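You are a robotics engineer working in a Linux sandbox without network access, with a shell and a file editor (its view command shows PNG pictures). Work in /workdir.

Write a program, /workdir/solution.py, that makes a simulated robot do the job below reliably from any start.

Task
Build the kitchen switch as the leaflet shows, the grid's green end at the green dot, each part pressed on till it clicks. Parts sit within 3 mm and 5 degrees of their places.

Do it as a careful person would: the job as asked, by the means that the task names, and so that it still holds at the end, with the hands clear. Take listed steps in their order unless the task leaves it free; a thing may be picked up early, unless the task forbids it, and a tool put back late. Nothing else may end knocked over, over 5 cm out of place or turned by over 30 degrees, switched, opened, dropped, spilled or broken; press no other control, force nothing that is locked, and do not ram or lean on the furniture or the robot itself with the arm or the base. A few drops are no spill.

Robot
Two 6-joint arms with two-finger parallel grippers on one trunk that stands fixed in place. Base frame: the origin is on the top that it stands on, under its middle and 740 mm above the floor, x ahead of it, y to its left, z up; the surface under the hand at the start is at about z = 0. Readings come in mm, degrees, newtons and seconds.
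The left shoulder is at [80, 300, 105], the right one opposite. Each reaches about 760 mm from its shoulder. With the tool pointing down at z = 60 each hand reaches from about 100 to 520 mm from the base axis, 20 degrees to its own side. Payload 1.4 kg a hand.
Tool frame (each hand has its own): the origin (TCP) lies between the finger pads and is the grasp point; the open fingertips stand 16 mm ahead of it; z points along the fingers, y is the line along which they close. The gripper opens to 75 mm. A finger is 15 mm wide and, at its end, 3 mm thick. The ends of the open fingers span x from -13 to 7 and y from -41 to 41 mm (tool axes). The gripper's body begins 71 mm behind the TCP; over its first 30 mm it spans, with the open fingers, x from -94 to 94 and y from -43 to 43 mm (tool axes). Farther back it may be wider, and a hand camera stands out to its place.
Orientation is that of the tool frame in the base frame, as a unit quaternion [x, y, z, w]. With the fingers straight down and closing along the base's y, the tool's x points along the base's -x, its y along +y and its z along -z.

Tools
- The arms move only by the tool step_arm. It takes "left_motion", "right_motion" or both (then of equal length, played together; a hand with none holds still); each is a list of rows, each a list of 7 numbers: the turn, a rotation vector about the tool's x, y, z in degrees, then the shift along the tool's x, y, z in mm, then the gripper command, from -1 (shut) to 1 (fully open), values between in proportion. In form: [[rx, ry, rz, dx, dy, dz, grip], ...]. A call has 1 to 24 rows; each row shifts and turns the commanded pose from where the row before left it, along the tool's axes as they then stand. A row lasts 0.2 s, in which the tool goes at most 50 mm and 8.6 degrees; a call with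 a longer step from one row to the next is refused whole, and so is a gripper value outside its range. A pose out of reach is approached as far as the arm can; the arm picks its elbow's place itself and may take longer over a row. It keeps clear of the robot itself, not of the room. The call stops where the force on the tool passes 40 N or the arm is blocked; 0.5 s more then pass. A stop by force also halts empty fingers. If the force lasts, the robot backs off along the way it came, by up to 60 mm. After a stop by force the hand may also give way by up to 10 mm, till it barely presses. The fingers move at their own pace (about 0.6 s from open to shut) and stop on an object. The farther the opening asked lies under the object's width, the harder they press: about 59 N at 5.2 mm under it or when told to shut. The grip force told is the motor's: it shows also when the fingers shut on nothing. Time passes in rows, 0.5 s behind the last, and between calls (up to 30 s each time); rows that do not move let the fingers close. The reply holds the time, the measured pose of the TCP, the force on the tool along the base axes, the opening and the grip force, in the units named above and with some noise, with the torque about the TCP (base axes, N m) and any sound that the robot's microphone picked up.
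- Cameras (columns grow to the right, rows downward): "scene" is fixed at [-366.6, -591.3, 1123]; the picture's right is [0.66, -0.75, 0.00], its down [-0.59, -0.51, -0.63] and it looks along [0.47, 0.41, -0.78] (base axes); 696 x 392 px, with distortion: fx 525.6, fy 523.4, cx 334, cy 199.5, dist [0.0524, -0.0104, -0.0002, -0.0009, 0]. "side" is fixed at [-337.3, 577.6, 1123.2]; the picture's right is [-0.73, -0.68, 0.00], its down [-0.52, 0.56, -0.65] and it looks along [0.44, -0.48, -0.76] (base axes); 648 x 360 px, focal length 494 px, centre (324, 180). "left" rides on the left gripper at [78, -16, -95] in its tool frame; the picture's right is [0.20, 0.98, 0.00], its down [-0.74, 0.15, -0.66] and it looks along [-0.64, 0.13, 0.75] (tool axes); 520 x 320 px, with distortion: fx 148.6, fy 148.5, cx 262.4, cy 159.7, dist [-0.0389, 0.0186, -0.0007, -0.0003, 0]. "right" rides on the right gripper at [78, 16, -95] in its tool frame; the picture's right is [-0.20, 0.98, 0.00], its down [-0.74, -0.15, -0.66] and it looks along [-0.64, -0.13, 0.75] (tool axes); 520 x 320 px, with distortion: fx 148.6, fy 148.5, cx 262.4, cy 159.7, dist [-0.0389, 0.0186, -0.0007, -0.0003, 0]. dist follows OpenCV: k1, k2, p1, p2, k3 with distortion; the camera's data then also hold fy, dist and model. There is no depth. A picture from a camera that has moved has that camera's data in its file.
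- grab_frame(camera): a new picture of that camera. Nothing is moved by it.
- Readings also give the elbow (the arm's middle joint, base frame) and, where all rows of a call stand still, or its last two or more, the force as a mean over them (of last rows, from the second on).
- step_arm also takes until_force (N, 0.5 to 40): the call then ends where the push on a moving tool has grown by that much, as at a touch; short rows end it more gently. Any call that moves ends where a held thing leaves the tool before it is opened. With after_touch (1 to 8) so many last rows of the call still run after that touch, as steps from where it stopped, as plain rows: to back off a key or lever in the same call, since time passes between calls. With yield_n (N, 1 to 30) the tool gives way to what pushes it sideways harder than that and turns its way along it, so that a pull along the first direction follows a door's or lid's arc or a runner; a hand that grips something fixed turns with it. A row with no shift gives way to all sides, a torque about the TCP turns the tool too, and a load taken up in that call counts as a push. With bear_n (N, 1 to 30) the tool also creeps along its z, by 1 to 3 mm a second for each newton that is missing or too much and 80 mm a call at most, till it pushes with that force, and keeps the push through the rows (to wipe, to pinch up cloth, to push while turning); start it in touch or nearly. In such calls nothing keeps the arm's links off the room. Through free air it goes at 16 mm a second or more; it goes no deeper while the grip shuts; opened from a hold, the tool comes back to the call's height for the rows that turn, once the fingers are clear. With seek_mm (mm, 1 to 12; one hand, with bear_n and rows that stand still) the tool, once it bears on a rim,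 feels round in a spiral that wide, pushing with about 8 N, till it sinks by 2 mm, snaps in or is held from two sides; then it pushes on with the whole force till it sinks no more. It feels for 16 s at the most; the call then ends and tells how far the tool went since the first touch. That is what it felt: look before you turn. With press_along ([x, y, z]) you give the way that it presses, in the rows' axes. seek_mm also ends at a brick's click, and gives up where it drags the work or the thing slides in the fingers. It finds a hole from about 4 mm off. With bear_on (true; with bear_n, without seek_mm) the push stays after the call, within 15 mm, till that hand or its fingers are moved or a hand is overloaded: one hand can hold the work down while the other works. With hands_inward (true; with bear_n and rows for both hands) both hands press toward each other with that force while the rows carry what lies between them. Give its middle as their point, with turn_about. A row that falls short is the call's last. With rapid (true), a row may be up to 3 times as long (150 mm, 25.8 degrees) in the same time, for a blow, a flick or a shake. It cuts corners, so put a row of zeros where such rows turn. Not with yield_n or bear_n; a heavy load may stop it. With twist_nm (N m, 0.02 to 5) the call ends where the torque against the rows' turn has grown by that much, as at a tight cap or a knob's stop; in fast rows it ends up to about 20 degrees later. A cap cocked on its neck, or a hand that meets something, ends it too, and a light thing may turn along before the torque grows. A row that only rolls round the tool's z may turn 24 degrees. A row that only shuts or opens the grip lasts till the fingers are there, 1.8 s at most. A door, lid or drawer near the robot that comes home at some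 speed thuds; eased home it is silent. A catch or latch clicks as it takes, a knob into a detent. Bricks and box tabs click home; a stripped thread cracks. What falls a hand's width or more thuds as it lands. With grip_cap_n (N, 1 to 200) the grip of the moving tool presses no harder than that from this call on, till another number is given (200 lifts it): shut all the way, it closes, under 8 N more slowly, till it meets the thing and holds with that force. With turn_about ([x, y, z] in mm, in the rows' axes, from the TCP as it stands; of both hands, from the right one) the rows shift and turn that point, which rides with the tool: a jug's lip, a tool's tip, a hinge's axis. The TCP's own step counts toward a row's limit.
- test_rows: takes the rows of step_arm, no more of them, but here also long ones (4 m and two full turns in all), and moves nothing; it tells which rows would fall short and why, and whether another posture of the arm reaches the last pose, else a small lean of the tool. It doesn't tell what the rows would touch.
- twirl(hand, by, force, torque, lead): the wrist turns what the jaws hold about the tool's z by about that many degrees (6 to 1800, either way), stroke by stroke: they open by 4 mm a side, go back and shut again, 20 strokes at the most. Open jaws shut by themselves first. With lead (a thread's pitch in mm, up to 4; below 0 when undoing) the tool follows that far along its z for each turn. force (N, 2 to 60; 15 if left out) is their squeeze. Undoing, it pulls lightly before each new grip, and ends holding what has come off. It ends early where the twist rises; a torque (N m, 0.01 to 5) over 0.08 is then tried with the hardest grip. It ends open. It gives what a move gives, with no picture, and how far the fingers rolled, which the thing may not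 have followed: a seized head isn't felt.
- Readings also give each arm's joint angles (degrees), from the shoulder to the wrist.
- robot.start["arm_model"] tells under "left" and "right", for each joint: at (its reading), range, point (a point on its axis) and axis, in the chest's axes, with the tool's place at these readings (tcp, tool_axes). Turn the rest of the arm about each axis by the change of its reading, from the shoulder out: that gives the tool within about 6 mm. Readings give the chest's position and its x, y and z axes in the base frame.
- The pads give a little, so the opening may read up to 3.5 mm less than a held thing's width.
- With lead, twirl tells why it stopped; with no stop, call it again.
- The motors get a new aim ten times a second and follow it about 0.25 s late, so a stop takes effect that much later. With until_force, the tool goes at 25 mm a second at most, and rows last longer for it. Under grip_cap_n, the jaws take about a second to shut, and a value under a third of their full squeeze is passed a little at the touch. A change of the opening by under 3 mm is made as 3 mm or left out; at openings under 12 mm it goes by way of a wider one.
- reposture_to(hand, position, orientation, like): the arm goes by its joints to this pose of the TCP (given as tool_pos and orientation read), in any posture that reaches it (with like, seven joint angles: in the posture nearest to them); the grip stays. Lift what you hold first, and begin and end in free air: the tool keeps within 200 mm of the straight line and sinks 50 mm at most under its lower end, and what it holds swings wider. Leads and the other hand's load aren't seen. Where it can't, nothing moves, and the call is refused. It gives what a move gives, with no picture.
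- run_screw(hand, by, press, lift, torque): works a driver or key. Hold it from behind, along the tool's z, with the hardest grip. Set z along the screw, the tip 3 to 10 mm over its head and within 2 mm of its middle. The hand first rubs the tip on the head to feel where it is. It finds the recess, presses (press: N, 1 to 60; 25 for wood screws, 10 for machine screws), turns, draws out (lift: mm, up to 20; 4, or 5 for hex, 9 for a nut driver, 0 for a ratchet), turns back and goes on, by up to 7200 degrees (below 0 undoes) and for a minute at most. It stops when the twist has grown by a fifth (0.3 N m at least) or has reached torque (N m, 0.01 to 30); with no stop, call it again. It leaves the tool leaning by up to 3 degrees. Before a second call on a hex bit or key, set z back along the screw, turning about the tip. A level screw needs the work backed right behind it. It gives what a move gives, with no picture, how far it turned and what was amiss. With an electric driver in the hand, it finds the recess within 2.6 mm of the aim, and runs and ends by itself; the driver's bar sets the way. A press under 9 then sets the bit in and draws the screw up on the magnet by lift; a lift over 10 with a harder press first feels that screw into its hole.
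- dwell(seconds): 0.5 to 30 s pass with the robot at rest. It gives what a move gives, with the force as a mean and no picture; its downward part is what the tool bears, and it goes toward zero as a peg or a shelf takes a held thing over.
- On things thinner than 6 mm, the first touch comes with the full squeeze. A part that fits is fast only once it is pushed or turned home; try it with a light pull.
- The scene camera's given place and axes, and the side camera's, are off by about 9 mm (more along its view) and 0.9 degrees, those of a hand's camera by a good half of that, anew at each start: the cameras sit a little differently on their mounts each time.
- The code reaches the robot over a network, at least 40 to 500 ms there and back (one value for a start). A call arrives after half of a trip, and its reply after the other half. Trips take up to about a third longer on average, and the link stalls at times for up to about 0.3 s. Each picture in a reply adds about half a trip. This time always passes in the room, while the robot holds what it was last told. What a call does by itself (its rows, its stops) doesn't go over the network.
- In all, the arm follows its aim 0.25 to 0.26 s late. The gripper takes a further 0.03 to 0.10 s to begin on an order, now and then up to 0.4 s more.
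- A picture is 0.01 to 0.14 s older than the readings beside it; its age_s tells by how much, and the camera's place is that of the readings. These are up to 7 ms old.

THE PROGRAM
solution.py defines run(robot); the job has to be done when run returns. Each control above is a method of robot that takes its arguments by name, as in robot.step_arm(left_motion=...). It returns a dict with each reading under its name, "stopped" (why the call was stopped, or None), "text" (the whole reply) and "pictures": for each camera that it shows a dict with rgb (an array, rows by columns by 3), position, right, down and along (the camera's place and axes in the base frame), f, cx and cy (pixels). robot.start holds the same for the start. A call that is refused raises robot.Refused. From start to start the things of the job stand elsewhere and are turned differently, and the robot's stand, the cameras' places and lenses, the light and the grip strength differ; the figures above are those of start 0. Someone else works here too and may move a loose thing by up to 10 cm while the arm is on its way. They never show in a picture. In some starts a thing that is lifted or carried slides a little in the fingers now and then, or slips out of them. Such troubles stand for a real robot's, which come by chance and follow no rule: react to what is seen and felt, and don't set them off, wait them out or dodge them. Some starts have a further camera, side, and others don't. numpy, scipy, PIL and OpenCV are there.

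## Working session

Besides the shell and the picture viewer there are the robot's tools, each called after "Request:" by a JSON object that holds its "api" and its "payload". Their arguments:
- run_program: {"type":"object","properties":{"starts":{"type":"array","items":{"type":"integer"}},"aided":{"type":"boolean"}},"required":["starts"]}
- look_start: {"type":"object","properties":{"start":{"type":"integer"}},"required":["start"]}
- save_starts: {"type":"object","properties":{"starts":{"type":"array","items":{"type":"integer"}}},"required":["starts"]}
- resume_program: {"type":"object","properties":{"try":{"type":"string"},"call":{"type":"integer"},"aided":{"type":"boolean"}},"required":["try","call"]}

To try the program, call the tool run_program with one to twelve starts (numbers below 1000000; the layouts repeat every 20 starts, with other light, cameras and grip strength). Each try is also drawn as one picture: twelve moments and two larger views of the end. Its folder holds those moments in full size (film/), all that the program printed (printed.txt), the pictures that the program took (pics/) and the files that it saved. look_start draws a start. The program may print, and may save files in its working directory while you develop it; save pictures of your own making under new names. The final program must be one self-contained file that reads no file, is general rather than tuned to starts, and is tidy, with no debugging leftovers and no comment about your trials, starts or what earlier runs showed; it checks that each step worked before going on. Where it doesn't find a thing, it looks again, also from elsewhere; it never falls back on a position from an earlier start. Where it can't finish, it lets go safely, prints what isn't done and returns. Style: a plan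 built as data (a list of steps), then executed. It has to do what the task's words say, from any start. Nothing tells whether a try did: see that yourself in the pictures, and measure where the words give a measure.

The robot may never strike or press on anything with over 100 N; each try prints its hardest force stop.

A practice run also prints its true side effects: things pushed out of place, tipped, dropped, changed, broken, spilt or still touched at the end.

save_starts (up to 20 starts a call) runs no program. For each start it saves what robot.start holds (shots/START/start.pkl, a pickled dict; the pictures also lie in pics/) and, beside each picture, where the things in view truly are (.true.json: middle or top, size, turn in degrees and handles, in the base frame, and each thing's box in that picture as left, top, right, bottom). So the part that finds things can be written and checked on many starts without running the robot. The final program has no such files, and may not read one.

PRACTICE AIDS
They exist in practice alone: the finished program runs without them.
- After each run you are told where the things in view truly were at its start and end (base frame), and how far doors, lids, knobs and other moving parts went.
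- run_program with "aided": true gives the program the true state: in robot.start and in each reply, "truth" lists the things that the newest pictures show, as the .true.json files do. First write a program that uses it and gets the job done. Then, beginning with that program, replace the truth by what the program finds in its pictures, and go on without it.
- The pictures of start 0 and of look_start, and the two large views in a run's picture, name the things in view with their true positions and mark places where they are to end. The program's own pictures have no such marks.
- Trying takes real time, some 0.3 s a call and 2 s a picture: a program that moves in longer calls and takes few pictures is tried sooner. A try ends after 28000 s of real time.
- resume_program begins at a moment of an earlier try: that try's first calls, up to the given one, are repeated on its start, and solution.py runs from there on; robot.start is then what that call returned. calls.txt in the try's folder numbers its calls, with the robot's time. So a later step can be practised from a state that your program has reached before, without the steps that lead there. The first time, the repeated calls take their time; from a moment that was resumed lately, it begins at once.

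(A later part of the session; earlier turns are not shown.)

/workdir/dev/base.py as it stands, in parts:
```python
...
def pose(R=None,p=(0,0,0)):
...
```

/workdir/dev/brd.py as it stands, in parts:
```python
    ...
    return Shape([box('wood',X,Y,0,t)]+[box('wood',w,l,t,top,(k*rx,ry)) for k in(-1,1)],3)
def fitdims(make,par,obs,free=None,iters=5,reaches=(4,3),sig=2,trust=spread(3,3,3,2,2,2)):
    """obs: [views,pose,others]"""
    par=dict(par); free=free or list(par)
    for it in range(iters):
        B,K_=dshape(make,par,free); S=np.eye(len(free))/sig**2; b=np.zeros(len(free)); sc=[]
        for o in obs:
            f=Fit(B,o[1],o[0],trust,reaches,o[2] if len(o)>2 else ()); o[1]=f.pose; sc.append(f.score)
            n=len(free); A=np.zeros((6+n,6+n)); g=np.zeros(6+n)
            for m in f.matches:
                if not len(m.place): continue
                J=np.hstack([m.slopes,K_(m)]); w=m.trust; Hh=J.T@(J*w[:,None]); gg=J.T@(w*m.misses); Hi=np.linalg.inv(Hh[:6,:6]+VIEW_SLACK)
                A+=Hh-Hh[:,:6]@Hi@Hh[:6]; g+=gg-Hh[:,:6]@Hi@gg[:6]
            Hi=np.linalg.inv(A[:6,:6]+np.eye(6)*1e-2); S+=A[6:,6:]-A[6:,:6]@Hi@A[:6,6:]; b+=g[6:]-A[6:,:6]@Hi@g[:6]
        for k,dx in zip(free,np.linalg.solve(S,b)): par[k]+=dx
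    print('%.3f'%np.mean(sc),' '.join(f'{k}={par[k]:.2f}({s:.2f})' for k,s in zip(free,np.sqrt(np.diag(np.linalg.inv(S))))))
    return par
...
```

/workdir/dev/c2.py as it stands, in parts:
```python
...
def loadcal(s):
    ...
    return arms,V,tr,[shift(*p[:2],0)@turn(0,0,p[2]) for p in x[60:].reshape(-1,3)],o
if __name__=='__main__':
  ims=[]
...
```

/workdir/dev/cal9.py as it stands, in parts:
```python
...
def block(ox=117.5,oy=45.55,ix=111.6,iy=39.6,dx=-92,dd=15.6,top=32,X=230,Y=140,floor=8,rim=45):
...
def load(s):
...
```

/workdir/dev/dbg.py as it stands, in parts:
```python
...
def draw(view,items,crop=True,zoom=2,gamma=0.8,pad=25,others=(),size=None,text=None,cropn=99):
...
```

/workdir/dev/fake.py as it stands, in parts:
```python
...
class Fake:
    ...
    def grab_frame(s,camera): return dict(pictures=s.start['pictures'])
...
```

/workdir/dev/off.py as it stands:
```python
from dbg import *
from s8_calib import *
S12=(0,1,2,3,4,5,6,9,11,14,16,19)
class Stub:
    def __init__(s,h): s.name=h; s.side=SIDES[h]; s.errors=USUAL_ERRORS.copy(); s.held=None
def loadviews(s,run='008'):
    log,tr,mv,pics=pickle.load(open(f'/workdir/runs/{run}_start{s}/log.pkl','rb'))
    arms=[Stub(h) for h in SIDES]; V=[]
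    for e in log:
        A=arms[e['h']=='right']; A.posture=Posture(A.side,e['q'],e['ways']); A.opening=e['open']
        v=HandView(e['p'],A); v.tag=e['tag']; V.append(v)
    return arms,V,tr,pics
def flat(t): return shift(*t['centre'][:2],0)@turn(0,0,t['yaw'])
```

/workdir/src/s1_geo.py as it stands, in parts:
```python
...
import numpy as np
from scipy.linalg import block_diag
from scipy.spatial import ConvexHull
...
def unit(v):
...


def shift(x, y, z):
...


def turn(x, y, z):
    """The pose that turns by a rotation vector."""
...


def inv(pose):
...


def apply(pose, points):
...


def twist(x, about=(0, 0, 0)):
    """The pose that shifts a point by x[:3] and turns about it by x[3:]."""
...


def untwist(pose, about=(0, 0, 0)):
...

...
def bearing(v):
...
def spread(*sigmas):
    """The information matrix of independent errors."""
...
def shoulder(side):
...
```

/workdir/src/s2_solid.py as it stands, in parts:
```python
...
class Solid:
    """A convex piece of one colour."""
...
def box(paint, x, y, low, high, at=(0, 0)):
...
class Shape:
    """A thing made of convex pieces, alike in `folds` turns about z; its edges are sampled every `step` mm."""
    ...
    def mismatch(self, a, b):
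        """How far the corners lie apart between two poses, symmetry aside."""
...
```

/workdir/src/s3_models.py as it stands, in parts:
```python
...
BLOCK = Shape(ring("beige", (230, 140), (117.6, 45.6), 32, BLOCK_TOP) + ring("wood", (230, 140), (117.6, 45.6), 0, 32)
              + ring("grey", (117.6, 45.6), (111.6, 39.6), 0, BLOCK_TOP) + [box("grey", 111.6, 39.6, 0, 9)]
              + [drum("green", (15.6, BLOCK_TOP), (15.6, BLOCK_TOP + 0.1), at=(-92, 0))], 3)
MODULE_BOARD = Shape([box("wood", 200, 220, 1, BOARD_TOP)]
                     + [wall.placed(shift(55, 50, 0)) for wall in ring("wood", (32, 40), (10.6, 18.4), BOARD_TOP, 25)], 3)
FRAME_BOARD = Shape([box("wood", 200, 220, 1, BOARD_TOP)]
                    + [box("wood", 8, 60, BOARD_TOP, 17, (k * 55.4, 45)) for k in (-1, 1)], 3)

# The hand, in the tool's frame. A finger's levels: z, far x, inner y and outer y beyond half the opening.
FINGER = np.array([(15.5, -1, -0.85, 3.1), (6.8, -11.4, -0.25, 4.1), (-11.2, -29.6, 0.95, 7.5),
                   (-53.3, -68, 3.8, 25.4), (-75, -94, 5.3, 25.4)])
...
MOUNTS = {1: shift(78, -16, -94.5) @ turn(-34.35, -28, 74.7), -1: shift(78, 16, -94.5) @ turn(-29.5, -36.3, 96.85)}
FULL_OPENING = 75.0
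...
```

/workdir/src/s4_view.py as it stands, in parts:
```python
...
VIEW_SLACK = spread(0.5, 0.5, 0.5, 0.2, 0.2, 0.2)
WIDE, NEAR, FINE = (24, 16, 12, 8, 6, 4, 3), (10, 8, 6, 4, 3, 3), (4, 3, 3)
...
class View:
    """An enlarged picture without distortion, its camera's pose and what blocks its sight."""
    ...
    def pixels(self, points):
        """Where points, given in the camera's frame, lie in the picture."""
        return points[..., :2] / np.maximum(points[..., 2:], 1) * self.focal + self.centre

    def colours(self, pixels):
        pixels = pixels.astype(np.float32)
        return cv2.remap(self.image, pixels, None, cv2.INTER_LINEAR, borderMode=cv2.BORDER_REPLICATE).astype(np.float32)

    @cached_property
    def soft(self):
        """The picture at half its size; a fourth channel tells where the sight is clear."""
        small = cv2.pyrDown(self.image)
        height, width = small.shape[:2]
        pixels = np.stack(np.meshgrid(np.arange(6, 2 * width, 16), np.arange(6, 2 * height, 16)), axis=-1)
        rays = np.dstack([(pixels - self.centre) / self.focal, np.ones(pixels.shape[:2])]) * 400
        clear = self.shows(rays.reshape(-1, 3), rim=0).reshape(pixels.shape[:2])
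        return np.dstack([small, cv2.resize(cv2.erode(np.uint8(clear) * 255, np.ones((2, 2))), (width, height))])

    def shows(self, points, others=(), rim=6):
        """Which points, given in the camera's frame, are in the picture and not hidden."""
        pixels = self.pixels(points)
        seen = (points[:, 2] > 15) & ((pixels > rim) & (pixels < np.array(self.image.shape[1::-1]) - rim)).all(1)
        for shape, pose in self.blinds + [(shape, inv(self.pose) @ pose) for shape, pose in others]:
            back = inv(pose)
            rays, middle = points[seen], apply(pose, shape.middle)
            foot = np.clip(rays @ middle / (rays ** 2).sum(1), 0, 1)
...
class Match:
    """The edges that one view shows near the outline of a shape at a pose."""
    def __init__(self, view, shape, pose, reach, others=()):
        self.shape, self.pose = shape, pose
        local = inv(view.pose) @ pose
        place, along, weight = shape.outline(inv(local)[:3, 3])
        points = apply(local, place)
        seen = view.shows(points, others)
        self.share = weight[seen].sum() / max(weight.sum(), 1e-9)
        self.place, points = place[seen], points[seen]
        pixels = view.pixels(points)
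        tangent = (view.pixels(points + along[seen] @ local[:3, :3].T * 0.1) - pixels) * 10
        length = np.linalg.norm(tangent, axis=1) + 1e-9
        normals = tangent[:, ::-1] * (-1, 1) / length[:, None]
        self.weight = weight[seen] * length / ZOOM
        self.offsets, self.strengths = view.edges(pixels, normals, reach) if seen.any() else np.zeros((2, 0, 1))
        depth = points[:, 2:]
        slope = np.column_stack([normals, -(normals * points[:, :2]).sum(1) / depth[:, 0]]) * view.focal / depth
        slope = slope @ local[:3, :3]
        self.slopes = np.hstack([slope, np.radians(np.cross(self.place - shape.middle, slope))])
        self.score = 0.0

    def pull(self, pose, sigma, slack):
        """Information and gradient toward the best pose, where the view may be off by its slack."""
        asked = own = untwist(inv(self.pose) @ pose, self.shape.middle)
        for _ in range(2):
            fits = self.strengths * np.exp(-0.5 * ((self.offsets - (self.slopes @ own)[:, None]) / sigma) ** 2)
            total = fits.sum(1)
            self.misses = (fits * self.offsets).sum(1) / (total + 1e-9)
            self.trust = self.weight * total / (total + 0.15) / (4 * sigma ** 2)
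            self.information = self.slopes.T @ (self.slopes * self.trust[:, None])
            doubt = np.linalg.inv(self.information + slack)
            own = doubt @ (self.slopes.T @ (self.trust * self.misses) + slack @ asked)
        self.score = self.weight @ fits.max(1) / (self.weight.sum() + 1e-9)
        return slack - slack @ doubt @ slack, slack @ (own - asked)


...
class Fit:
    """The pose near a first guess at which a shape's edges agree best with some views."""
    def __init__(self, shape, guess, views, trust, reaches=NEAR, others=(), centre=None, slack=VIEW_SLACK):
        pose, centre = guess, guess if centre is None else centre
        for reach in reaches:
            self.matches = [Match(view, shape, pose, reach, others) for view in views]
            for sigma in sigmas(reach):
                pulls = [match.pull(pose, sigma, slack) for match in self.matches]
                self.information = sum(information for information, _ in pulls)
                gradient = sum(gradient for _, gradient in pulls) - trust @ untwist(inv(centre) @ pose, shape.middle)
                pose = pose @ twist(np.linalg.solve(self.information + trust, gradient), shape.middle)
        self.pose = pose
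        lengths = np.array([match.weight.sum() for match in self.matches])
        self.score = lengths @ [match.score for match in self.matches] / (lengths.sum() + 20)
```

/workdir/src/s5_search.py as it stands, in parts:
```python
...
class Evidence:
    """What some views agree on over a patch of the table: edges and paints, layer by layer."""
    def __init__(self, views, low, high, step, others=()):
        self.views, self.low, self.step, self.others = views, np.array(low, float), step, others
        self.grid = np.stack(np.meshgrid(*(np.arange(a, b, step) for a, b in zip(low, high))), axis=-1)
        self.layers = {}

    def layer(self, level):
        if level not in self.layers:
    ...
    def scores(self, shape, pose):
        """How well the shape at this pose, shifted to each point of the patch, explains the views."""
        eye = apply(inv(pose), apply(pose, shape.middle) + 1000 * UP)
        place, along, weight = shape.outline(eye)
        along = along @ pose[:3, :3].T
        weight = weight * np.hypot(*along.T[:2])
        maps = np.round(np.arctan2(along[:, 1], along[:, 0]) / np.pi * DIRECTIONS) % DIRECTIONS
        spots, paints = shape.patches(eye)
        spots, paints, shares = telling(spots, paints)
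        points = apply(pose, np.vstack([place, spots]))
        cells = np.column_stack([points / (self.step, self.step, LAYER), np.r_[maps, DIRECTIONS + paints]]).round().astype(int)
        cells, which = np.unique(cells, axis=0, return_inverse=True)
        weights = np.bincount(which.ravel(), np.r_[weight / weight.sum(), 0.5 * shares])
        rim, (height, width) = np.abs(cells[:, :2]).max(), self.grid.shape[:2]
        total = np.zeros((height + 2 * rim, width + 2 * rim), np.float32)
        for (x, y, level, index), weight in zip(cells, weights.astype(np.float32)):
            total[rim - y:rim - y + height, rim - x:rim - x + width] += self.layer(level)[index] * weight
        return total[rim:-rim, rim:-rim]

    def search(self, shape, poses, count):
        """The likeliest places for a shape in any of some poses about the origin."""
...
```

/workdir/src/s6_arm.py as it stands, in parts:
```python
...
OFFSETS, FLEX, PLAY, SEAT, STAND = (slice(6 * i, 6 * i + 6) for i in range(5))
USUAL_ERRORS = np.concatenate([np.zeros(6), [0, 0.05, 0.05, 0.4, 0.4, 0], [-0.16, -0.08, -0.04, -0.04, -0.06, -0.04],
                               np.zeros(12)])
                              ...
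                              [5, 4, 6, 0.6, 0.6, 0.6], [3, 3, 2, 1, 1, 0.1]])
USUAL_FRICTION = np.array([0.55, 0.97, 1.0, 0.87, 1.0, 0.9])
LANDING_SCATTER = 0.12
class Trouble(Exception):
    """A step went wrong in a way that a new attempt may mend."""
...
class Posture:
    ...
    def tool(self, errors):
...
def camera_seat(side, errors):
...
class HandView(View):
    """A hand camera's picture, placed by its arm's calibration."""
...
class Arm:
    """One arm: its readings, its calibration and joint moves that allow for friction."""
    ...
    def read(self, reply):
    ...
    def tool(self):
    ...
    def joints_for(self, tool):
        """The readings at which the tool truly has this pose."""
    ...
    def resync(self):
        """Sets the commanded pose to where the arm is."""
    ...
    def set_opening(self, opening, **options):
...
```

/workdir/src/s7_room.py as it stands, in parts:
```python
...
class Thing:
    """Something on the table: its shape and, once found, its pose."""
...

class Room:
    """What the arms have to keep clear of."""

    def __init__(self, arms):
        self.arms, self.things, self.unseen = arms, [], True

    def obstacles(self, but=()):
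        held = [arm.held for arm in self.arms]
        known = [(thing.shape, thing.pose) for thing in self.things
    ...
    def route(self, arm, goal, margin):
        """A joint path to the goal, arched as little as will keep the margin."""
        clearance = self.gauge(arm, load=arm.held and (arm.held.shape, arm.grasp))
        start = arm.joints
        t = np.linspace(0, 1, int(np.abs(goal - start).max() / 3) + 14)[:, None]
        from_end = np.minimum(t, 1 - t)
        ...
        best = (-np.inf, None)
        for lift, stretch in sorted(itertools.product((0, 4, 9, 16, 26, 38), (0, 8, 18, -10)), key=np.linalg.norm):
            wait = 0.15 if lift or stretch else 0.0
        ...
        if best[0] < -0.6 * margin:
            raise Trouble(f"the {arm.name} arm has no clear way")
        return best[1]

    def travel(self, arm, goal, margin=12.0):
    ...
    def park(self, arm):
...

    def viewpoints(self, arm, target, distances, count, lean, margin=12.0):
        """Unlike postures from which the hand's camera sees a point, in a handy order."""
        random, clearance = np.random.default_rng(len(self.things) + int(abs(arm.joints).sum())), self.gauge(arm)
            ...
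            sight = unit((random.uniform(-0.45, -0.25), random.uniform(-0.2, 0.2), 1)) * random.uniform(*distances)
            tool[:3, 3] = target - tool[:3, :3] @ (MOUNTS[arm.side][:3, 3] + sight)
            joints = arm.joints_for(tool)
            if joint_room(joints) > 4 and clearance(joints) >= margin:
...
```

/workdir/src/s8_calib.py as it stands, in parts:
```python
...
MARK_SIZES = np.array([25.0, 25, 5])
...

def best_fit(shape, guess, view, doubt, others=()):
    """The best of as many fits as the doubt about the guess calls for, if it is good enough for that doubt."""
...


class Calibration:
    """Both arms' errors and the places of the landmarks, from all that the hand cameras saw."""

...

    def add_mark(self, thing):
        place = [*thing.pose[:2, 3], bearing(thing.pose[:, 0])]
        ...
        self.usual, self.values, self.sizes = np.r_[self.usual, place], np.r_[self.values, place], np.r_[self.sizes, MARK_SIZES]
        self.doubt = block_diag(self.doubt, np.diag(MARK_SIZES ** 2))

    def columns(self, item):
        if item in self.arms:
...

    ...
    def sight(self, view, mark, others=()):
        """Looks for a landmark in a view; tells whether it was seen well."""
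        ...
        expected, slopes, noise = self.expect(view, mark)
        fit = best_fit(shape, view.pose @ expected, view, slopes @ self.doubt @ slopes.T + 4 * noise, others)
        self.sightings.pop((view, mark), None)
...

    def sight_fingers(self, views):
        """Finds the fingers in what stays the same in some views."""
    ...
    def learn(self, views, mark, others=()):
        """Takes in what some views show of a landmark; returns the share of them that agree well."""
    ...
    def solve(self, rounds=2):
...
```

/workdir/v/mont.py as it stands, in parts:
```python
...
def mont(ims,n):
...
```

View /workdir/v/a.png

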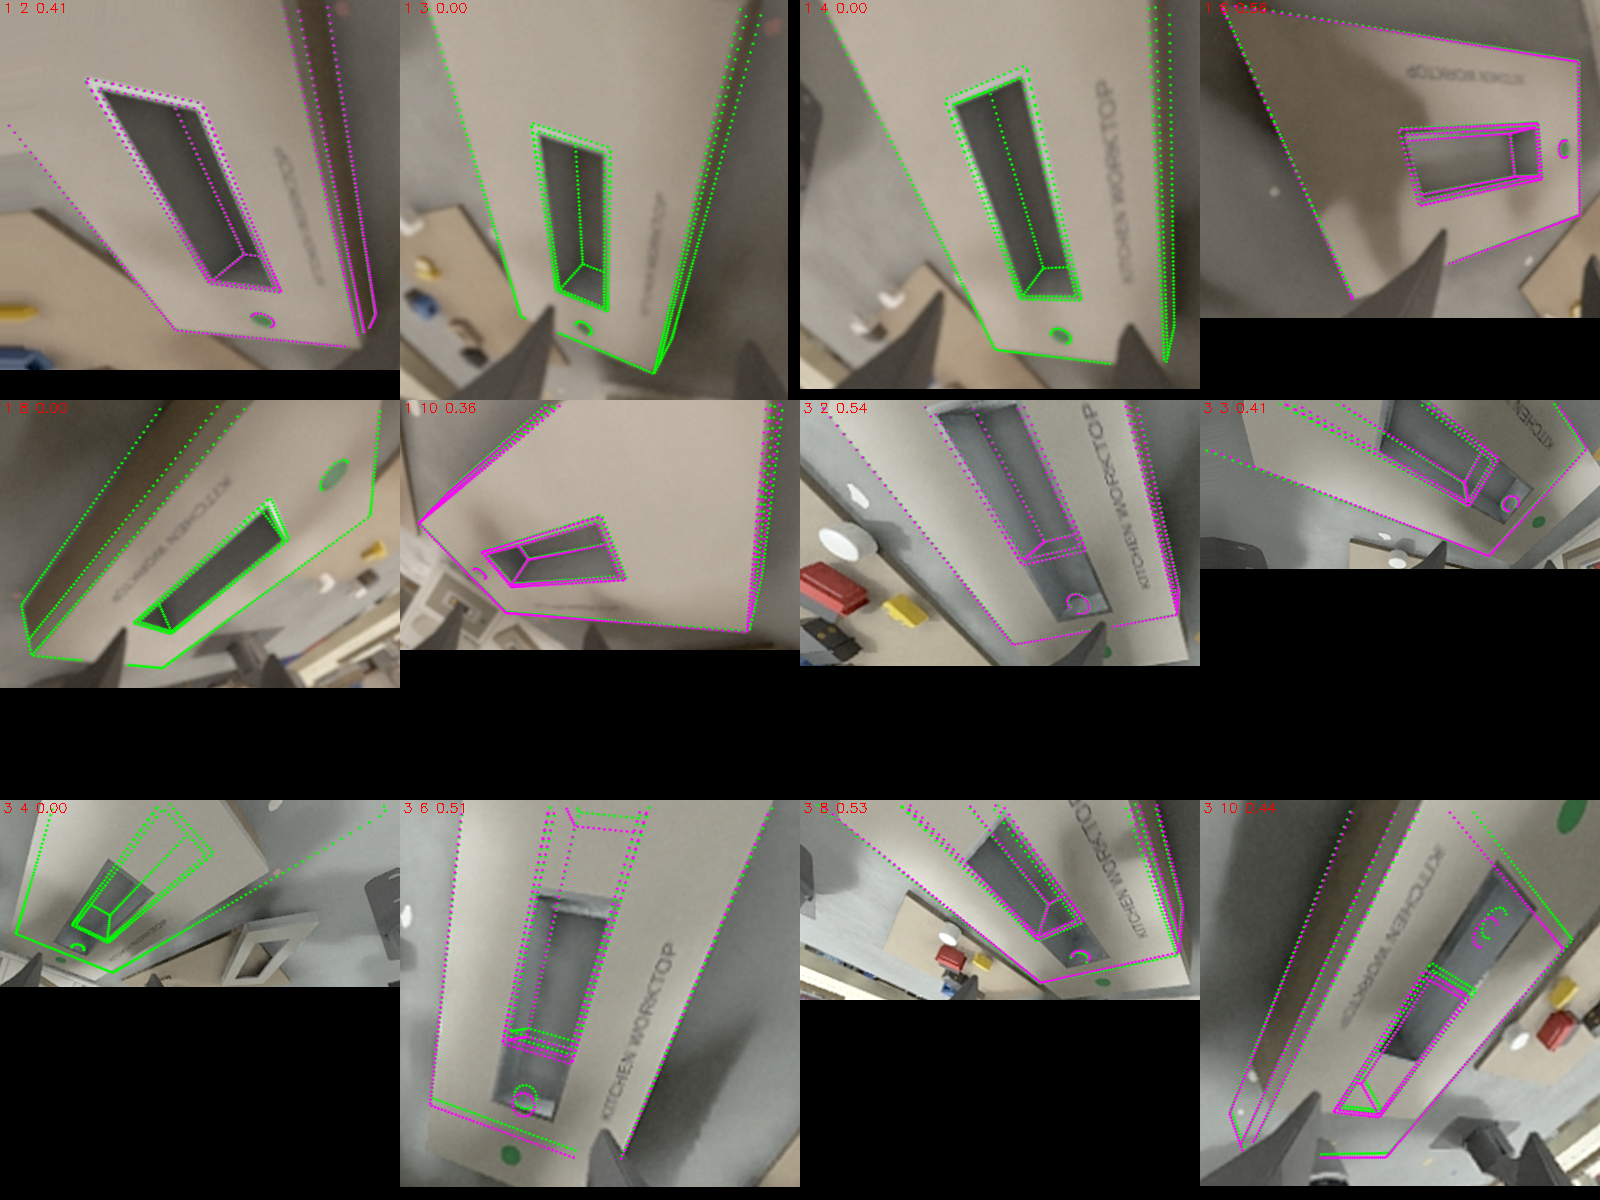

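```bash
cd /workdir; python3 - <<'E'
s=open('src/s4_view.py').read()
s=s.replace('''        self.score = 0.0

''','''
''')
s=s.replace("        self.score = self.weight @ fits.max(1) / (self.weight.sum() + 1e-9)\n","        self.found = fits.max(1)\n")
s=s.replace('''        lengths = np.array([match.weight.sum() for match in self.matches])
        self.score = lengths @ [match.score for match in self.matches] / (lengths.sum() + 20)
''','''
    @cached_property
    def score(self):
        """The share of the edges that were found, across that direction in which it is least."""
        normals, weight, found = (np.concatenate([getattr(match, key) for match in self.matches])
                                  for key in ("slopes", "weight", "found"))
        normals = normals[:, :3] / np.linalg.norm(normals[:, :3], axis=1, keepdims=True)
        moments = normals[:, :, None] * normals[:, None] + 0.03 * np.eye(3)
        return eigh(np.tensordot(weight * found, moments, 1), np.tensordot(weight, moments, 1) + 5 * np.eye(3))[0][0]
''')
open('src/s4_view.py','w').write(s)
s=open('src/s1_geo.py').read().replace("import block_diag","import block_diag, eigh"); open('src/s1_geo.py','w').write(s)
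s=open('src/s8_calib.py').read()
a=s.index('def best_fit'); b=s.index('class Calibration')
s=s[:a]+'''def best_fit(shape, guess, view, doubt, others=(), on_table=True):
    """The best of as many fits as the doubt about the guess calls for, if it is good enough for that doubt."""
    match = Match(view, shape, guess, 3, others)
    if match.share < 0.35:
        return None
    blur = np.sqrt(((match.slopes @ doubt) * match.slopes).sum(1).mean())
    offsets = np.random.default_rng(0).multivariate_normal(np.zeros(6), doubt, min(int(blur / 1.5), 8))
    seeds = [guess] + [guess @ twist(x, shape.middle) for x in offsets]
    if blur > 8 and on_table:
        centred, reach = shift(*-guess[:3, 3]) @ guess, shape.radius + 40
        evidence = Evidence([view], guess[:2, 3] - reach, guess[:2, 3] + reach, 3)
        found = evidence.search(shape, [centred @ turn(0, 0, yaw) for yaw in (-8, -4, 0, 4, 8)], 3)
        seeds += [pose for _, pose in found]
    reaches = WIDE if blur > 8 else NEAR if blur > 2 else NEAR[2:]
    best = max((Fit(shape, seed, [view], np.linalg.inv(doubt) / 4, reaches, others, guess) for seed in seeds),
               key=lambda fit: fit.score)
    return best if best.score > (0.33 if blur > 8 else 0.22) and best.matches[0].share > 0.35 else None


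'''+s[b:]
s=s.replace("4 * noise, others)","4 * noise, others, bool(mark))")
open('src/s8_calib.py','w').write(s)
E
dev/par dev/c1.py
```

```text
0 t 5.7 4.9 [1.   1.   0.45 0.65] mark err [-0.43  2.15  0.23] [ 0.45 -0.82 -0.25]
    30 mf [ 3. 11. 88.] sc [0.42 0.59]    12 mf [  6.  65. 112.] sc [0.3 0.4]    13 mf [ 6. 10. 14.] sc [0.28 0.42]    4 mf [ 3.  7. 10.] sc [0.54 0.58]
1 t 4.0 4.3 [1.   1.   0.1  0.65] mark err [-0.27  1.18 -0.35] [1.32 0.3  0.09]
    30 mf [ 4.  9. 60.] sc [0.25 0.5 ]    5 mf [ 49. 111. 111.] sc [0.23 0.25]    13 mf [ 6.  9. 16.] sc [0.36 0.42]    4 mf [ 9.  9. 10.] sc [0.34 0.54]
2 t 4.5 4.8 [1.   0.91 0.55 0.7 ] mark err [-0.73  0.66  0.65] [0.53 2.28 0.7 ]
    31 mf [ 5.  8. 28.] sc [0.29 0.52]    14 mf [ 9. 23. 93.] sc [0.25 0.34]    14 mf [3. 4. 5.] sc [0.31 0.39]    4 mf [4. 5. 6.] sc [0.47 0.54]
3 t 4.6 3.9 [1.   1.   0.55 0.63] mark err [ 0.37 -0.14  0.07] [-0.22  1.31  0.65]
    29 mf [ 4.  8. 29.] sc [0.28 0.47]    15 mf [ 6. 39. 77.] sc [0.25 0.29]    12 mf [ 5. 12. 26.] sc [0.25 0.29]    4 mf [ 4. 13. 26.] sc [0.44 0.51]
4 t 4.7 4.2 [1.   1.   0.6  0.65] mark err [-0.47  1.38  0.24] [ 0.72 -1.14 -0.56]
    29 mf [ 6.  8. 13.] sc [0.39 0.56]    14 mf [ 5. 21. 79.] sc [0.23 0.3 ]    13 mf [ 3.  4. 11.] sc [0.34 0.41]    4 mf [4. 4. 4.] sc [0.5  0.55]
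5 t 4.6 4.4 [1.   1.   0.5  0.65] mark err [-1.15 -0.76  0.44] [-0.38  2.05  0.37]
    30 mf [ 3.  8. 28.] sc [0.38 0.54]    12 mf [  4.   8. 110.] sc [0.22 0.31]    13 mf [3. 4. 6.] sc [0.34 0.39]    4 mf [2. 3. 3.] sc [0.46 0.51]
6 t 5.6 4.7 [1.   1.   0.55 0.7 ] mark err [-0.76 -0.89  0.83] [-0.04  3.03  0.41]
    27 mf [ 4.  7. 16.] sc [0.31 0.48]    15 mf [ 12.  44. 132.] sc [0.24 0.32]    14 mf [ 5.  9. 17.] sc [0.24 0.3 ]    4 mf [7. 8. 8.] sc [0.47 0.48]
9 t 4.0 4.2 [1.   1.   0.4  0.65] mark err [ 1.19  3.06 -0.63] [ 1.56 -1.84 -0.43]
    30 mf [  4.  10. 290.] sc [0.37 0.53]    15 mf [  9.  69. 174.] sc [0.22 0.32]    13 mf [ 5.  8. 13.] sc [0.24 0.35]    4 mf [5. 8. 9.] sc [0.51 0.57]
11 t 4.5 4.8 [1.   0.91 0.6  0.7 ] mark err [-0.4   1.88  0.23] [ 0.37 -0.25  0.03]
    30 mf [ 3. 13. 51.] sc [0.39 0.57]    15 mf [ 11.  28. 319.] sc [0.23 0.31]    14 mf [ 7.  9. 17.] sc [0.34 0.41]    4 mf [5. 6. 7.] sc [0.44 0.53]
14 t 4.6 4.3 [1.   1.   0.6  0.75] mark err [-0.05  1.5  -0.64] [ 0.85 -0.85 -0.21]
    29 mf [ 5. 11. 36.] sc [0.29 0.47]    15 mf [ 13.  21. 165.] sc [0.29 0.37]    15 mf [ 9. 13. 22.] sc [0.23 0.33]    4 mf [10. 23. 33.] sc [0.44 0.48]
16 t 5.8 4.6 [0.91 1.   0.2  0.6 ] mark err [-0.78  0.27  0.26] [0.85 0.32 0.31]
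    31 mf [ 4.  9. 35.] sc [0.29 0.48]    5 mf [ 6. 22. 47.] sc [0.22 0.28]    12 mf [4. 8. 8.] sc [0.35 0.42]    4 mf [4. 4. 5.] sc [0.31 0.53]
19 t 4.7 4.3 [1.   0.91 0.5  0.65] mark err [0.26 1.51 0.34] [0.24 0.39 0.01]
    30 mf [ 4. 10. 32.] sc [0.4  0.56]    12 mf [ 7. 14. 81.] sc [0.24 0.31]    13 mf [ 3.  6. 10.] sc [0.3  0.39]    4 mf [5. 6. 6.] sc [0.45 0.55]
```

```bash
cd /workdir; cat > dev/c5.py <<'E'
from c2 import *
E={h:[] for h in SIDES}; F={}; R={}
for s in S12:
    arms,V,tr,P,o=loadcal(s)
    for A in arms: E[A.name].append(A.errors)
    for k,m,seen,mid,own,sc in o['sight']:
        if m is None:
            A=arms[k[0]=='right']; F.setdefault((k[0],k[1]>50),[]).append(np.r_[untwist(camera_seat(A.side,A.errors)@seen,(0,0,10)),np.sqrt(np.diag(own))])
        else: R.setdefault((V[k].arm.name,m),[]).append(untwist(inv(P[m])@V[k].pose@seen,mid))
for h in SIDES:
    e=np.array(E[h]); print(h)
    for a,b in zip(e.mean(0).reshape(5,6),e.std(0).reshape(5,6)): print('  ',a,b)
for k,v in F.items(): v=np.array(v); print(k,np.median(v[:,:6],0),v[:,:6].std(0),v[:,6:].mean(0))
for k,v in R.items(): v=np.array(v); print(k,len(v),np.median(v,0),1.48*np.median(abs(v-np.median(v,0)),0))
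E
python3 dev/c5.py
```

```text
left
   [ 0.26  0.24 -0.81  0.82  0.83 -0.93] [1.11 0.39 0.3  1.64 1.25 2.  ]
   [ 0.    0.06  0.15  0.32  0.86 -0.04] [0.   0.01 0.05 0.1  0.13 0.06]
   [-0.09 -0.04 -0.03 -0.03 -0.02 -0.01] [0.02 0.02 0.01 0.02 0.03 0.02]
   [-1.12 -0.69  0.58  0.08  0.12  0.2 ] [4.   3.42 4.32 0.36 0.38 0.25]
   [-0.02 -0.02  0.01  0.22 -0.91 -0.  ] [0.47 1.38 0.73 0.27 0.21 0.  ]
right
   [ 0.06  0.22 -0.51  0.71 -0.05  0.64] [1.24 0.31 0.41 1.95 2.13 2.92]
   [ 0.    0.05  0.09  0.4   0.82 -0.01] [0.   0.02 0.07 0.12 0.15 0.03]
   [-0.07 -0.03 -0.01 -0.03 -0.02 -0.02] [0.02 0.02 0.02 0.03 0.02 0.02]
   [ 1.09  1.22 -0.74  0.03  0.01 -0.26] [3.08 2.53 5.22 0.21 0.26 0.17]
   [ 0.09  0.06 -0.22 -0.19 -0.82  0.  ] [0.46 1.35 1.28 0.17 0.33 0.  ]
('left', True) [ 0.03 -0.21 -0.75 -0.14  0.24 -0.25] [0.2  0.14 0.34 0.18 0.09 0.22] [0.08 0.04 0.22 0.08 0.14 0.12]
('left', False) [ 0.26 -0.03  0.03  0.15  0.37  0.25] [0.34 0.13 0.88 0.15 0.56 0.29] [0.19 0.08 0.43 0.08 0.2  0.13]
('right', True) [ 0.24  0.1  -0.41  0.28  0.19  0.4 ] [0.14 0.12 0.31 0.13 0.14 0.19] [0.09 0.04 0.23 0.08 0.15 0.13]
('right', False) [ 0.35 -0.07 -0.18 -0.17  0.46 -0.26] [0.44 0.15 0.95 0.13 0.14 0.31] [0.19 0.07 0.41 0.08 0.2  0.12]
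('left', 0) 178 [0.02 0.04 0.11 0.04 0.01 0.  ] [0.45 0.48 0.46 0.19 0.12 0.11]
('right', 0) 178 [-0.    0.04  0.13  0.01 -0.03  0.01] [0.6  0.56 0.46 0.19 0.19 0.11]
('left', 1) 149 [-0.14  0.06 -0.23  0.02  0.15  0.  ] [0.78 0.73 0.82 0.28 0.36 0.16]
('right', 2) 159 [ 0.14 -0.01 -0.23 -0.02 -0.15 -0.01] [0.53 0.44 0.45 0.25 0.24 0.12]
```

```bash
cd /workdir; python3 - <<'E'
s=open('src/s6_arm.py').read()
a=s.index('USUAL_ERRORS ='); b=s.index('USUAL_FRICTION')
s=s[:a]+'''USUAL_ERRORS = np.concatenate([[0, 0.25, -0.65, 0, 0, 0], [0, 0.055, 0.12, 0.36, 0.9, 0], [-0.07, -0.03, -0.02, -0.02, -0.02, -0.01],
                               np.zeros(6), [0, 0, 0, 0, -0.9, 0]])
ERROR_SIZES = np.concatenate([[1.8, 0.7, 0.7, 2.2, 2.2, 2.5], [0.01, 0.04, 0.1, 0.2, 0.25, 0.2], np.full(6, 0.04),
                              [4.5, 4, 5.5, 0.5, 0.5, 0.5], [1.5, 2, 1.5, 0.5, 0.5, 0.1]])
'''+s[b:]
open('src/s6_arm.py','w').write(s)
E
cat >> dev/c2.py <<'E'
def gauge(tr,P):
    A=np.array([tr[n]['centre'][:2] for n in('switch mounting block','switch frame board','switch module board')]); B=np.array([p[:2,3] for p in P[:3]])
    a=(A-A.mean(0))@[1,1j]; b=(B-B.mean(0))@[1,1j]
    return shift(*B.mean(0),0)@turn(0,0,np.degrees(np.angle((b*a.conj()).sum())))@shift(*-A.mean(0),0)
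E
dev/par dev/c1.py | awk 'NR%2==1' | cut -c1-110; cat > dev/l1.py <<'E'
from c2 import *
import importlib.util
src=open('dev/brd.py').read(); exec(src[src.index('def fitdims'):src.index("if __name__")])
def leaf(w=420,y0=-96,y1=15,h=265,t=3):
    return Shape([Solid('white',[(k*w/2,y+d,z) for k in(-1,1) for y,z in((y0,0),(y1,h)) for d in (0,t)])],6)
obs=[];ims=[]
for s in (0,2,4,5,11,19):
    arms,V,tr,P,o=loadcal(s); T=gauge(tr,P)@flat(tr['switch leaflet']); L=leaf()
    W=sorted(V,key=lambda v:-Match(v,L,T,3).share)[:10]; obs.append([W,T])
    ims.append(draw(W[0],[(L,T)],size=400,pad=25,gamma=.8))
cv2.imwrite('v/a.png',mont(ims,3))
print(fitdims(leaf,dict(w=420,y0=-96,y1=15,h=265,t=3),obs,['w','y1','h'],reaches=(10,6,4),sig=10,trust=spread(3,3,.1,.02,.02,1)))
E
python3 dev/l1.py
```

```text
0 t 5.7 4.8 [1.   1.   0.45 0.65] mark err [-0.35  2.13  0.23] [ 0.42 -0.83 -0.26]
1 t 4.5 4.8 [1.   1.   0.1  0.65] mark err [-0.35  0.85 -0.31] [1.28 0.32 0.08]
2 t 4.2 4.0 [1.   0.91 0.55 0.7 ] mark err [-0.59  0.68  0.63] [0.56 2.26 0.68]
3 t 4.3 4.6 [1.   1.   0.55 0.63] mark err [-0.06 -0.37  0.15] [-0.21  1.26  0.63]
4 t 4.6 4.2 [1.   1.   0.6  0.65] mark err [-0.42  1.41  0.24] [ 0.8  -1.19 -0.57]
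5 t 4.1 4.4 [1.   1.   0.5  0.65] mark err [-1.11 -0.75  0.45] [-0.39  2.05  0.37]
6 t 5.4 4.7 [1.   1.   0.55 0.7 ] mark err [-0.81 -0.96  0.84] [-0.05  3.14  0.41]
9 t 4.6 4.8 [1.   1.   0.4  0.65] mark err [ 0.97  2.92 -0.6 ] [ 1.34 -1.87 -0.45]
11 t 4.5 4.2 [1.   0.91 0.6  0.7 ] mark err [-0.39  1.84  0.23] [ 0.27 -0.29  0.04]
14 t 4.1 4.7 [1.   1.   0.6  0.75] mark err [-0.04  1.49 -0.64] [ 0.8  -0.84 -0.21]
16 t 4.9 4.2 [0.91 1.   0.25 0.6 ] mark err [-0.63  0.2   0.29] [0.84 0.3  0.31]
19 t 4.5 4.6 [1.   0.91 0.5  0.65] mark err [0.33 1.53 0.33] [0.18 0.37 0.  ]
0.338 w=418.51(0.16) y1=28.73(4.93) h=260.87(2.30)
{'w': np.float64(418.5090486796465), 'y0': -96, 'y1': np.float64(28.72675611950239), 'h': np.float64(260.8671113569709), 't': 3}
```

View /workdir/v/a.png

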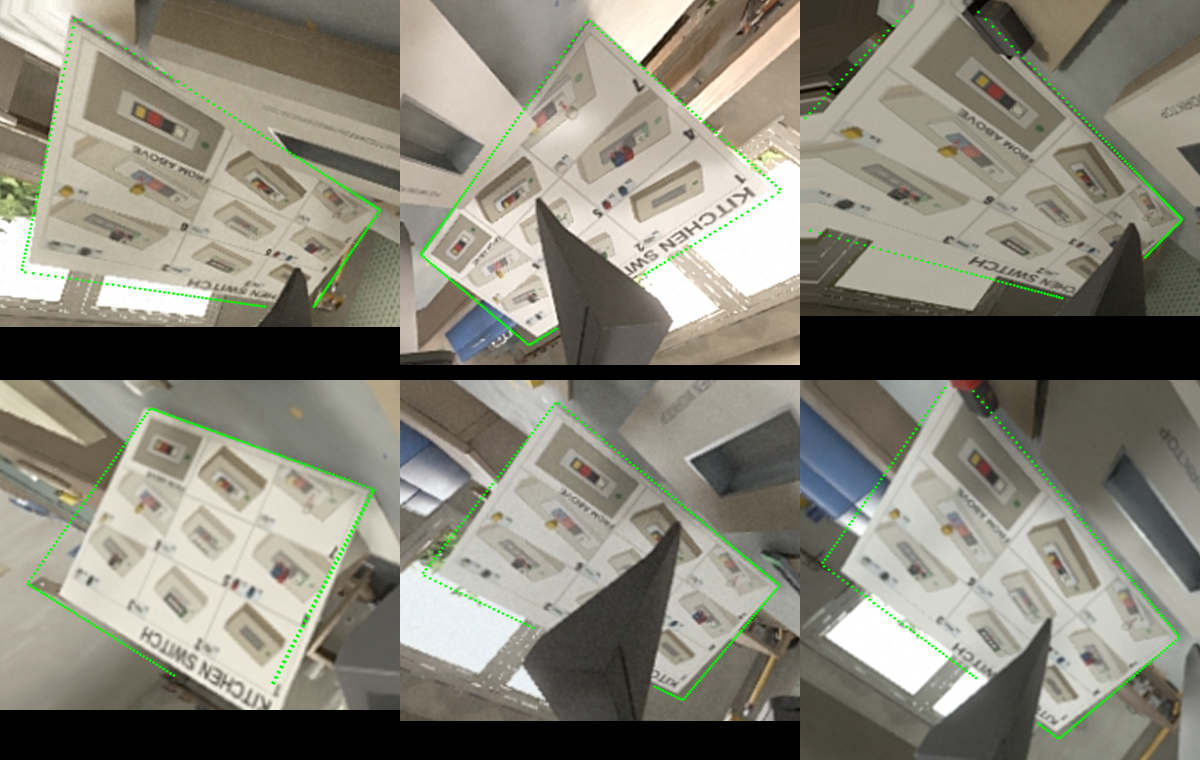

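```bash
cd /workdir; cat >> dev/l1.py <<'E'
for y1 in (30,45,60,75,90):
    L=leaf(y1=y1); print(y1,np.array([Fit(L,T,W,spread(3,3,.1,.02,.02,1),NEAR).score for W,T in obs]))
print(fitdims(leaf,dict(w=420,y0=-96,y1=55,h=265,t=3),obs,['w','y1','h'],reaches=(10,6,4),sig=10,iters=10,trust=spread(3,3,.1,.02,.02,1)))
E
python3 dev/l1.py | tail -7
```

```text
30 [0.28 0.2  0.22 0.26 0.26 0.25]
45 [0.38 0.33 0.35 0.38 0.41 0.41]
60 [0.27 0.26 0.29 0.28 0.22 0.28]
75 [0.23 0.17 0.2  0.25 0.17 0.28]
90 [0.22 0.2  0.19 0.23 0.2  0.23]
0.274 w=420.64(0.17) y1=73.22(4.30) h=247.33(2.93)
{'w': np.float64(420.64223624172047), 'y0': -96, 'y1': np.float64(73.21828646145428), 'h': np.float64(247.3345022394676), 't': 3}
```

```bash
cd /workdir; sed -i 's/^for y1 in.*$/for y1 in ():/; s/y1=55/y1=45/; s/reaches=(10,6,4),sig=10,iters=10/reaches=(6,4,3),sig=10,iters=6/' dev/l1.py; python3 dev/l1.py | tail -2 | head -1
python3 - <<'E'
s=open('src/s5_search.py').read()
s=s.replace('''        self.layers = {}
''','''        self.layers = {}
        self.sight = unit(np.mean([view.pose[:3, 3] for view in views], axis=0) - [*self.grid.mean((0, 1)), 0])
''')
s=s.replace("+ 1000 * UP)","+ 1000 * self.sight)")
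s=s.replace('''        along = along @ pose[:3, :3].T
        weight = weight * np.hypot(*along.T[:2])
''','''        along = along @ pose[:3, :3].T
        along = along - along[:, 2:] * self.sight / self.sight[2]
        weight = weight * np.minimum(np.linalg.norm(along, axis=1), 1)
''')
open('src/s5_search.py','w').write(s)
s=open('src/s3_models.py').read()
s=s.replace('''
# The hand, in''','''LEAFLET = Shape([Solid("white", [(x, y + thick, z) for x in (-210, 210) for y, z in ((0, 0), (141, 265)) for thick in (0, 3)])], 6)

# The hand, in''')
open('src/s3_models.py','w').write(s)
s=open('src/s7_room.py').read()
s=s.replace('''def viewpoints(self, arm, target, distances, count, lean, margin=12.0):
        """Unlike postures from which the hand's camera sees a point, in a handy order."""''','''def viewpoints(self, arm, target, distances, count, lean, scatter=0.0, margin=15.0):
        """Unlike postures from which the hand's camera sees a point or what lies round it, in a handy order."""''')
s=s.replace('''            tool[:3, 3] = target - tool[:3, :3] @ (MOUNTS[arm.side][:3, 3] + sight)
''','''            spot = target + random.uniform(-1, 1, 3) * (scatter, scatter, 0)
            tool[:3, 3] = spot - tool[:3, :3] @ (MOUNTS[arm.side][:3, 3] + sight)
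''')
s=s.replace('''itertools.product((0, 4, 9, 16, 26, 38), (0, 8, 18, -10))''','''itertools.product((0, 4, 9, 16, 26, 38, 52), (0, 8, 18, 32, -10, -22))''')
open('src/s7_room.py','w').write(s)
E
cat > src/s9_survey.py <<'E'
from s8_calib import *  # DEV


# --------------------------------------------------------------------------------- survey

LOOSE = spread(15, 15, 15, 4, 4, 4)
STANDING = spread(15, 15, 0.5, 0.2, 0.2, 3)
BOARDS = {"left": FRAME_BOARD, "right": MODULE_BOARD}


def yaws(first, last, step):
    return [turn(0, 0, yaw) for yaw in np.arange(first, last, step)]


def stood(pose):
    """The nearest pose that stands flat on the table."""
    return shift(*pose[:2, 3], 0) @ turn(0, 0, bearing(pose[:, 0]))


def fixed_view(picture):
    pose = shift(*picture["position"])
    left, _, right = np.linalg.svd(np.column_stack([picture["right"], picture["down"], picture["along"]]))
    pose[:3, :3] = left @ right
    return View(picture, pose)


class Survey:
    """Finds what stands fast on the table and calibrates the arms on it."""

    def __init__(self, robot, room):
        self.robot, self.room, self.calibration = robot, room, Calibration(room.arms)
        self.block, self.boards, self.overviews = Thing("block", BLOCK), {}, {}

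    def fixed_views(self):
        names = [name for name in self.robot.start["pictures"] if name not in SIDES]
        return [fixed_view(self.robot.grab_frame(camera=name)["pictures"][name]) for name in names]

    def scan(self, arm, ahead):
        """Looks down along the arm's half of the table."""
        spots = [shift(ahead, y * arm.side, 140) for y in (400, 250, 100)]
        tools = [spot @ turn(0, 0, bearing(spot[:3, 3] - shoulder(arm.side)) / 2) @ DOWNWARD for spot in spots]
        views = self.room.tour(arm, [arm.joints_for(tool) for tool in tools])
        self.room.park(arm)
        return views

    def find_block(self):
        """The block is where two views agree that it is."""
        self.fixed = self.fixed_views()
        sightings, pending = [], list(self.fixed)
        for ahead, arm in itertools.product((290, 230, 330), self.room.arms):
            pending += self.scan(arm, ahead)[:0:-1]
            while pending:
                view = pending.pop(0)
                for score, pose in Evidence([view], (60, -300), (520, 300), 3).search(BLOCK, yaws(0, 360, 6), 3):
                    fit = Fit(BLOCK, pose, [view], LOOSE, WIDE if isinstance(view, HandView) else NEAR)
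                    if fit.score > 0.25 and score > 0.35:
                        sightings.append((score + fit.score, view, stood(fit.pose)))
                for _, first, pose in sorted(sightings, key=lambda sighting: -sighting[0])[:2]:
                    if any(other is not first and BLOCK.mismatch(pose, place) < 50 for _, other, place in sightings):
                        self.block.pose = pose
                        self.calibration.add_mark(self.block)
                        self.room.things.append(self.block)
                        return
        raise Trouble("the block wasn't found")

    def calibrate(self, arm):
        """Views the block from all round, with the fingers at two openings."""
        calibration = self.calibration
        postures = self.room.viewpoints(arm, self.block.middle + 22 * UP, (160, 250), 12, 34)
        wide = self.room.tour(arm, postures[:-3])
        arm.set_opening(40)
        narrow = self.room.tour(arm, postures[-3:])
        arm.set_opening(FULL_OPENING)
        if calibration.learn(wide + narrow, self.block) < 0.6 or not calibration.sight_fingers(wide):
            calibration.forget(arm)
            raise Trouble(f"the {arm.name} arm's views of the block don't agree")
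        calibration.sight_fingers(narrow)
        calibration.solve()

    def overview(self, arm, middle):
        return self.room.tour(arm, self.room.viewpoints(arm, middle, (190, 230), 9, 12, 85))

    def find_board(self, arm):
        """Finds the arm's board, which also calibrates the arm where the parts lie."""
        views, others = self.overview(arm, np.array([310.0, 290 * arm.side, 15])), [(BLOCK, self.block.pose)]
        shape, middle = BOARDS[arm.name], np.array([330, 300 * arm.side])
        found = Evidence(views, middle - 270, middle + 270, 3).search(shape, yaws(-135, -44, 3), 3)
        fit = max((Fit(shape, pose, views, STANDING, NEAR, others, slack=VIEW_SLACK / 25) for _, pose in found),
                  key=lambda fit: fit.score)
        if fit.score < 0.12:
            raise Trouble(f"the {arm.name} board wasn't found")
        board = self.boards[arm] = Thing("board", shape, stood(fit.pose))
        self.room.things.append(board)
        self.calibration.add_mark(board, 3)
        self.calibration.learn(views, board, others)
        self.calibration.learn(views, self.block)
        self.overviews[arm] = views
        self.room.park(arm)
        print("board", fit.score)  # DEV

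    def find_leaflet(self):
        """Seen roughly by a fixed camera, then fitted in the hands' views."""
        guesses = [pose for view in self.fixed
                   for _, pose in Evidence([view], (330, -560), (800, 560), 5).search(LEAFLET, yaws(-120, -59, 3), 2)]
        views = sorted(self.calibration.views, key=lambda view: -Match(view, LEAFLET, guesses[0], 3).share)[:8]
        guesses += [guess @ shift(x, y, 0) for guess in guesses for x, y in ((20, 0), (-20, 0), (0, 15), (0, -15))]
        fit = max((Fit(LEAFLET, guess, views, STANDING, WIDE[:-1], slack=VIEW_SLACK / 4) for guess in guesses),
                  key=lambda fit: fit.score)
        print("leaflet", fit.score)  # DEV
        if fit.score < 0.15:
            self.fixed = self.fixed_views()
            raise Trouble("the leaflet wasn't found")
        self.room.things.append(Thing("leaflet", LEAFLET, stood(fit.pose)))
E
python3 - <<'E'
s=open('/workdir/src/s7_room.py').read()
s=s.replace('''    def viewpoints(''','''    def tour(self, arm, postures):
        """Views from those of some postures to which there is a way."""
        views = []
        for joints in postures:
            try:
                self.travel(arm, joints, 15)
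            except NoWay:
                continue
            views.append(arm.look())
        return views

    def viewpoints(''')
s=s.replace('raise Trouble(f"the {arm.name} arm has no clear way")','raise NoWay(f"the {arm.name} arm has no clear way")')
s=s.replace('''class Room:''','''class NoWay(Trouble):
    """There is no clear way to a posture."""


class Room:''')
open('/workdir/src/s7_room.py','w').write(s)
s=open('/workdir/src/s8_calib.py').read()
s=s.replace('''    def add_mark(self, thing):''','''    def add_mark(self, thing, within=25.0):''').replace("np.diag(MARK_SIZES ** 2))","np.diag(np.square([within, within, within / 4])))")
s=s.replace('''    def columns(self''','''    def forget(self, arm):
        self.sightings = {key: value for key, value in self.sightings.items() if key[0].arm is not arm}
        self.views = [view for view in self.views if view.arm is not arm]
        self.solve()

    def columns(self''')
open('/workdir/src/s8_calib.py','w').write(s)
E
cat > dev/shim.py <<'E'
import pickle,time,sys
class Logged:
    """DEV: records every call for offline replay."""
    def __init__(s,robot):
        s.robot=robot; s.start=robot.start; s.Refused=robot.Refused; s.f=open('log.pkl','wb'); s.n=0; pickle.dump(robot.start,s.f)
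    def __getattr__(s,name):
        def call(**k):
            s.n+=1
            try: r=getattr(s.robot,name)(**k)
            except s.robot.Refused as e:
                pickle.dump((name,k,str(e)),s.f); s.f.flush(); raise
            pickle.dump((name,k,r),s.f); s.f.flush(); return r
        return call
class Replay:
    class Refused(Exception): pass
    def __init__(s,path):
        s.f=open(path,'rb'); s.start=pickle.load(s.f); s.n=0
    def __getattr__(s,name):
        def call(**k):
            s.n+=1; n,k0,r=pickle.load(s.f)
            assert n==name,(s.n,n,name)
            if isinstance(r,str): raise s.Refused(r)
            return r
        return call
E
cat > solution.py <<'E'
import os; os.environ['OMP_NUM_THREADS']=os.environ['OPENBLAS_NUM_THREADS']='1'
import sys,pickle,time;sys.path[:0]=['/workdir/src','/workdir/dev']
from s9_survey import *
from shim import Logged
cv2.setNumThreads(1)
def flat(t): return shift(*t['centre'][:2],0)@turn(0,0,t['yaw'])
def run(robot):
    tr={t['name']:t for t in robot.start['truth']}; log=[]; tag=['survey']
    arms=[Arm(robot,h) for h in SIDES]; room=Room(arms); S=Survey(robot,room)
    def look(A):
        r=robot.grab_frame(camera=A.name); p=r['pictures'][A.name]; tr.update({t['name']:t for t in r['truth']})
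        log.append(dict(h=A.name,p=p,q=A.joints,ways=A.posture.ways,open=A.opening,tag=tag[0],truth=r['truth'])); return HandView(p,A)
    Arm.look=look
    for A in arms: A.resync(); room.park(A)
    S.find_block()
    for A in arms:
        tag[0]='block'; S.calibrate(A); tag[0]='board'; S.find_board(A)
    S.find_leaflet(); room.unseen=False
    P=[t.pose for t in room.things]
    a=np.array([tr[n]['centre'][:2] for n in('switch mounting block','switch frame board','switch module board')]); b=np.array([p[:2,3] for p in P[:3]])
    G=shift(*b.mean(0),0)@turn(0,0,np.degrees(np.angle((((b-b.mean(0))@[1,1j])*((a-a.mean(0))@[1,1j]).conj()).sum())))@shift(*-a.mean(0),0)
    print('blk',untwist(inv(G@flat(tr['switch mounting block']))@P[0]).round(1)[[0,1,5]],'leaf',untwist(inv(G@flat(tr['switch leaflet'])@shift(0,-96,0))@P[3]).round(1)[[0,1,5]],'cpu',time.process_time())
    room.things.append(Thing('floor',Shape([box('dark',2000,2000,0,36)],500),np.eye(4)))
    for A,names in zip(arms,(('switch grid','switch cover plate'),('dimmer module','black switch module','red switch module','fuse module','fuse carrier','dimmer knob'))):
        for n in names:
            tag[0]=n; room.tour(A,room.viewpoints(A,apply(G,tr[n]['centre']),(150,190) if A.side>0 else (120,150),6 if A.side>0 else 4,32,0,10))
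        room.park(A)
    pickle.dump((log,tr,dict(errors=[A.errors for A in arms],P=P,G=G),robot.start['pictures']),open('log.pkl','wb')); print(len(log),time.process_time())
E
```

```text
0.283 w=420.24(0.16) y1=54.22(4.11) h=258.19(2.41)
```

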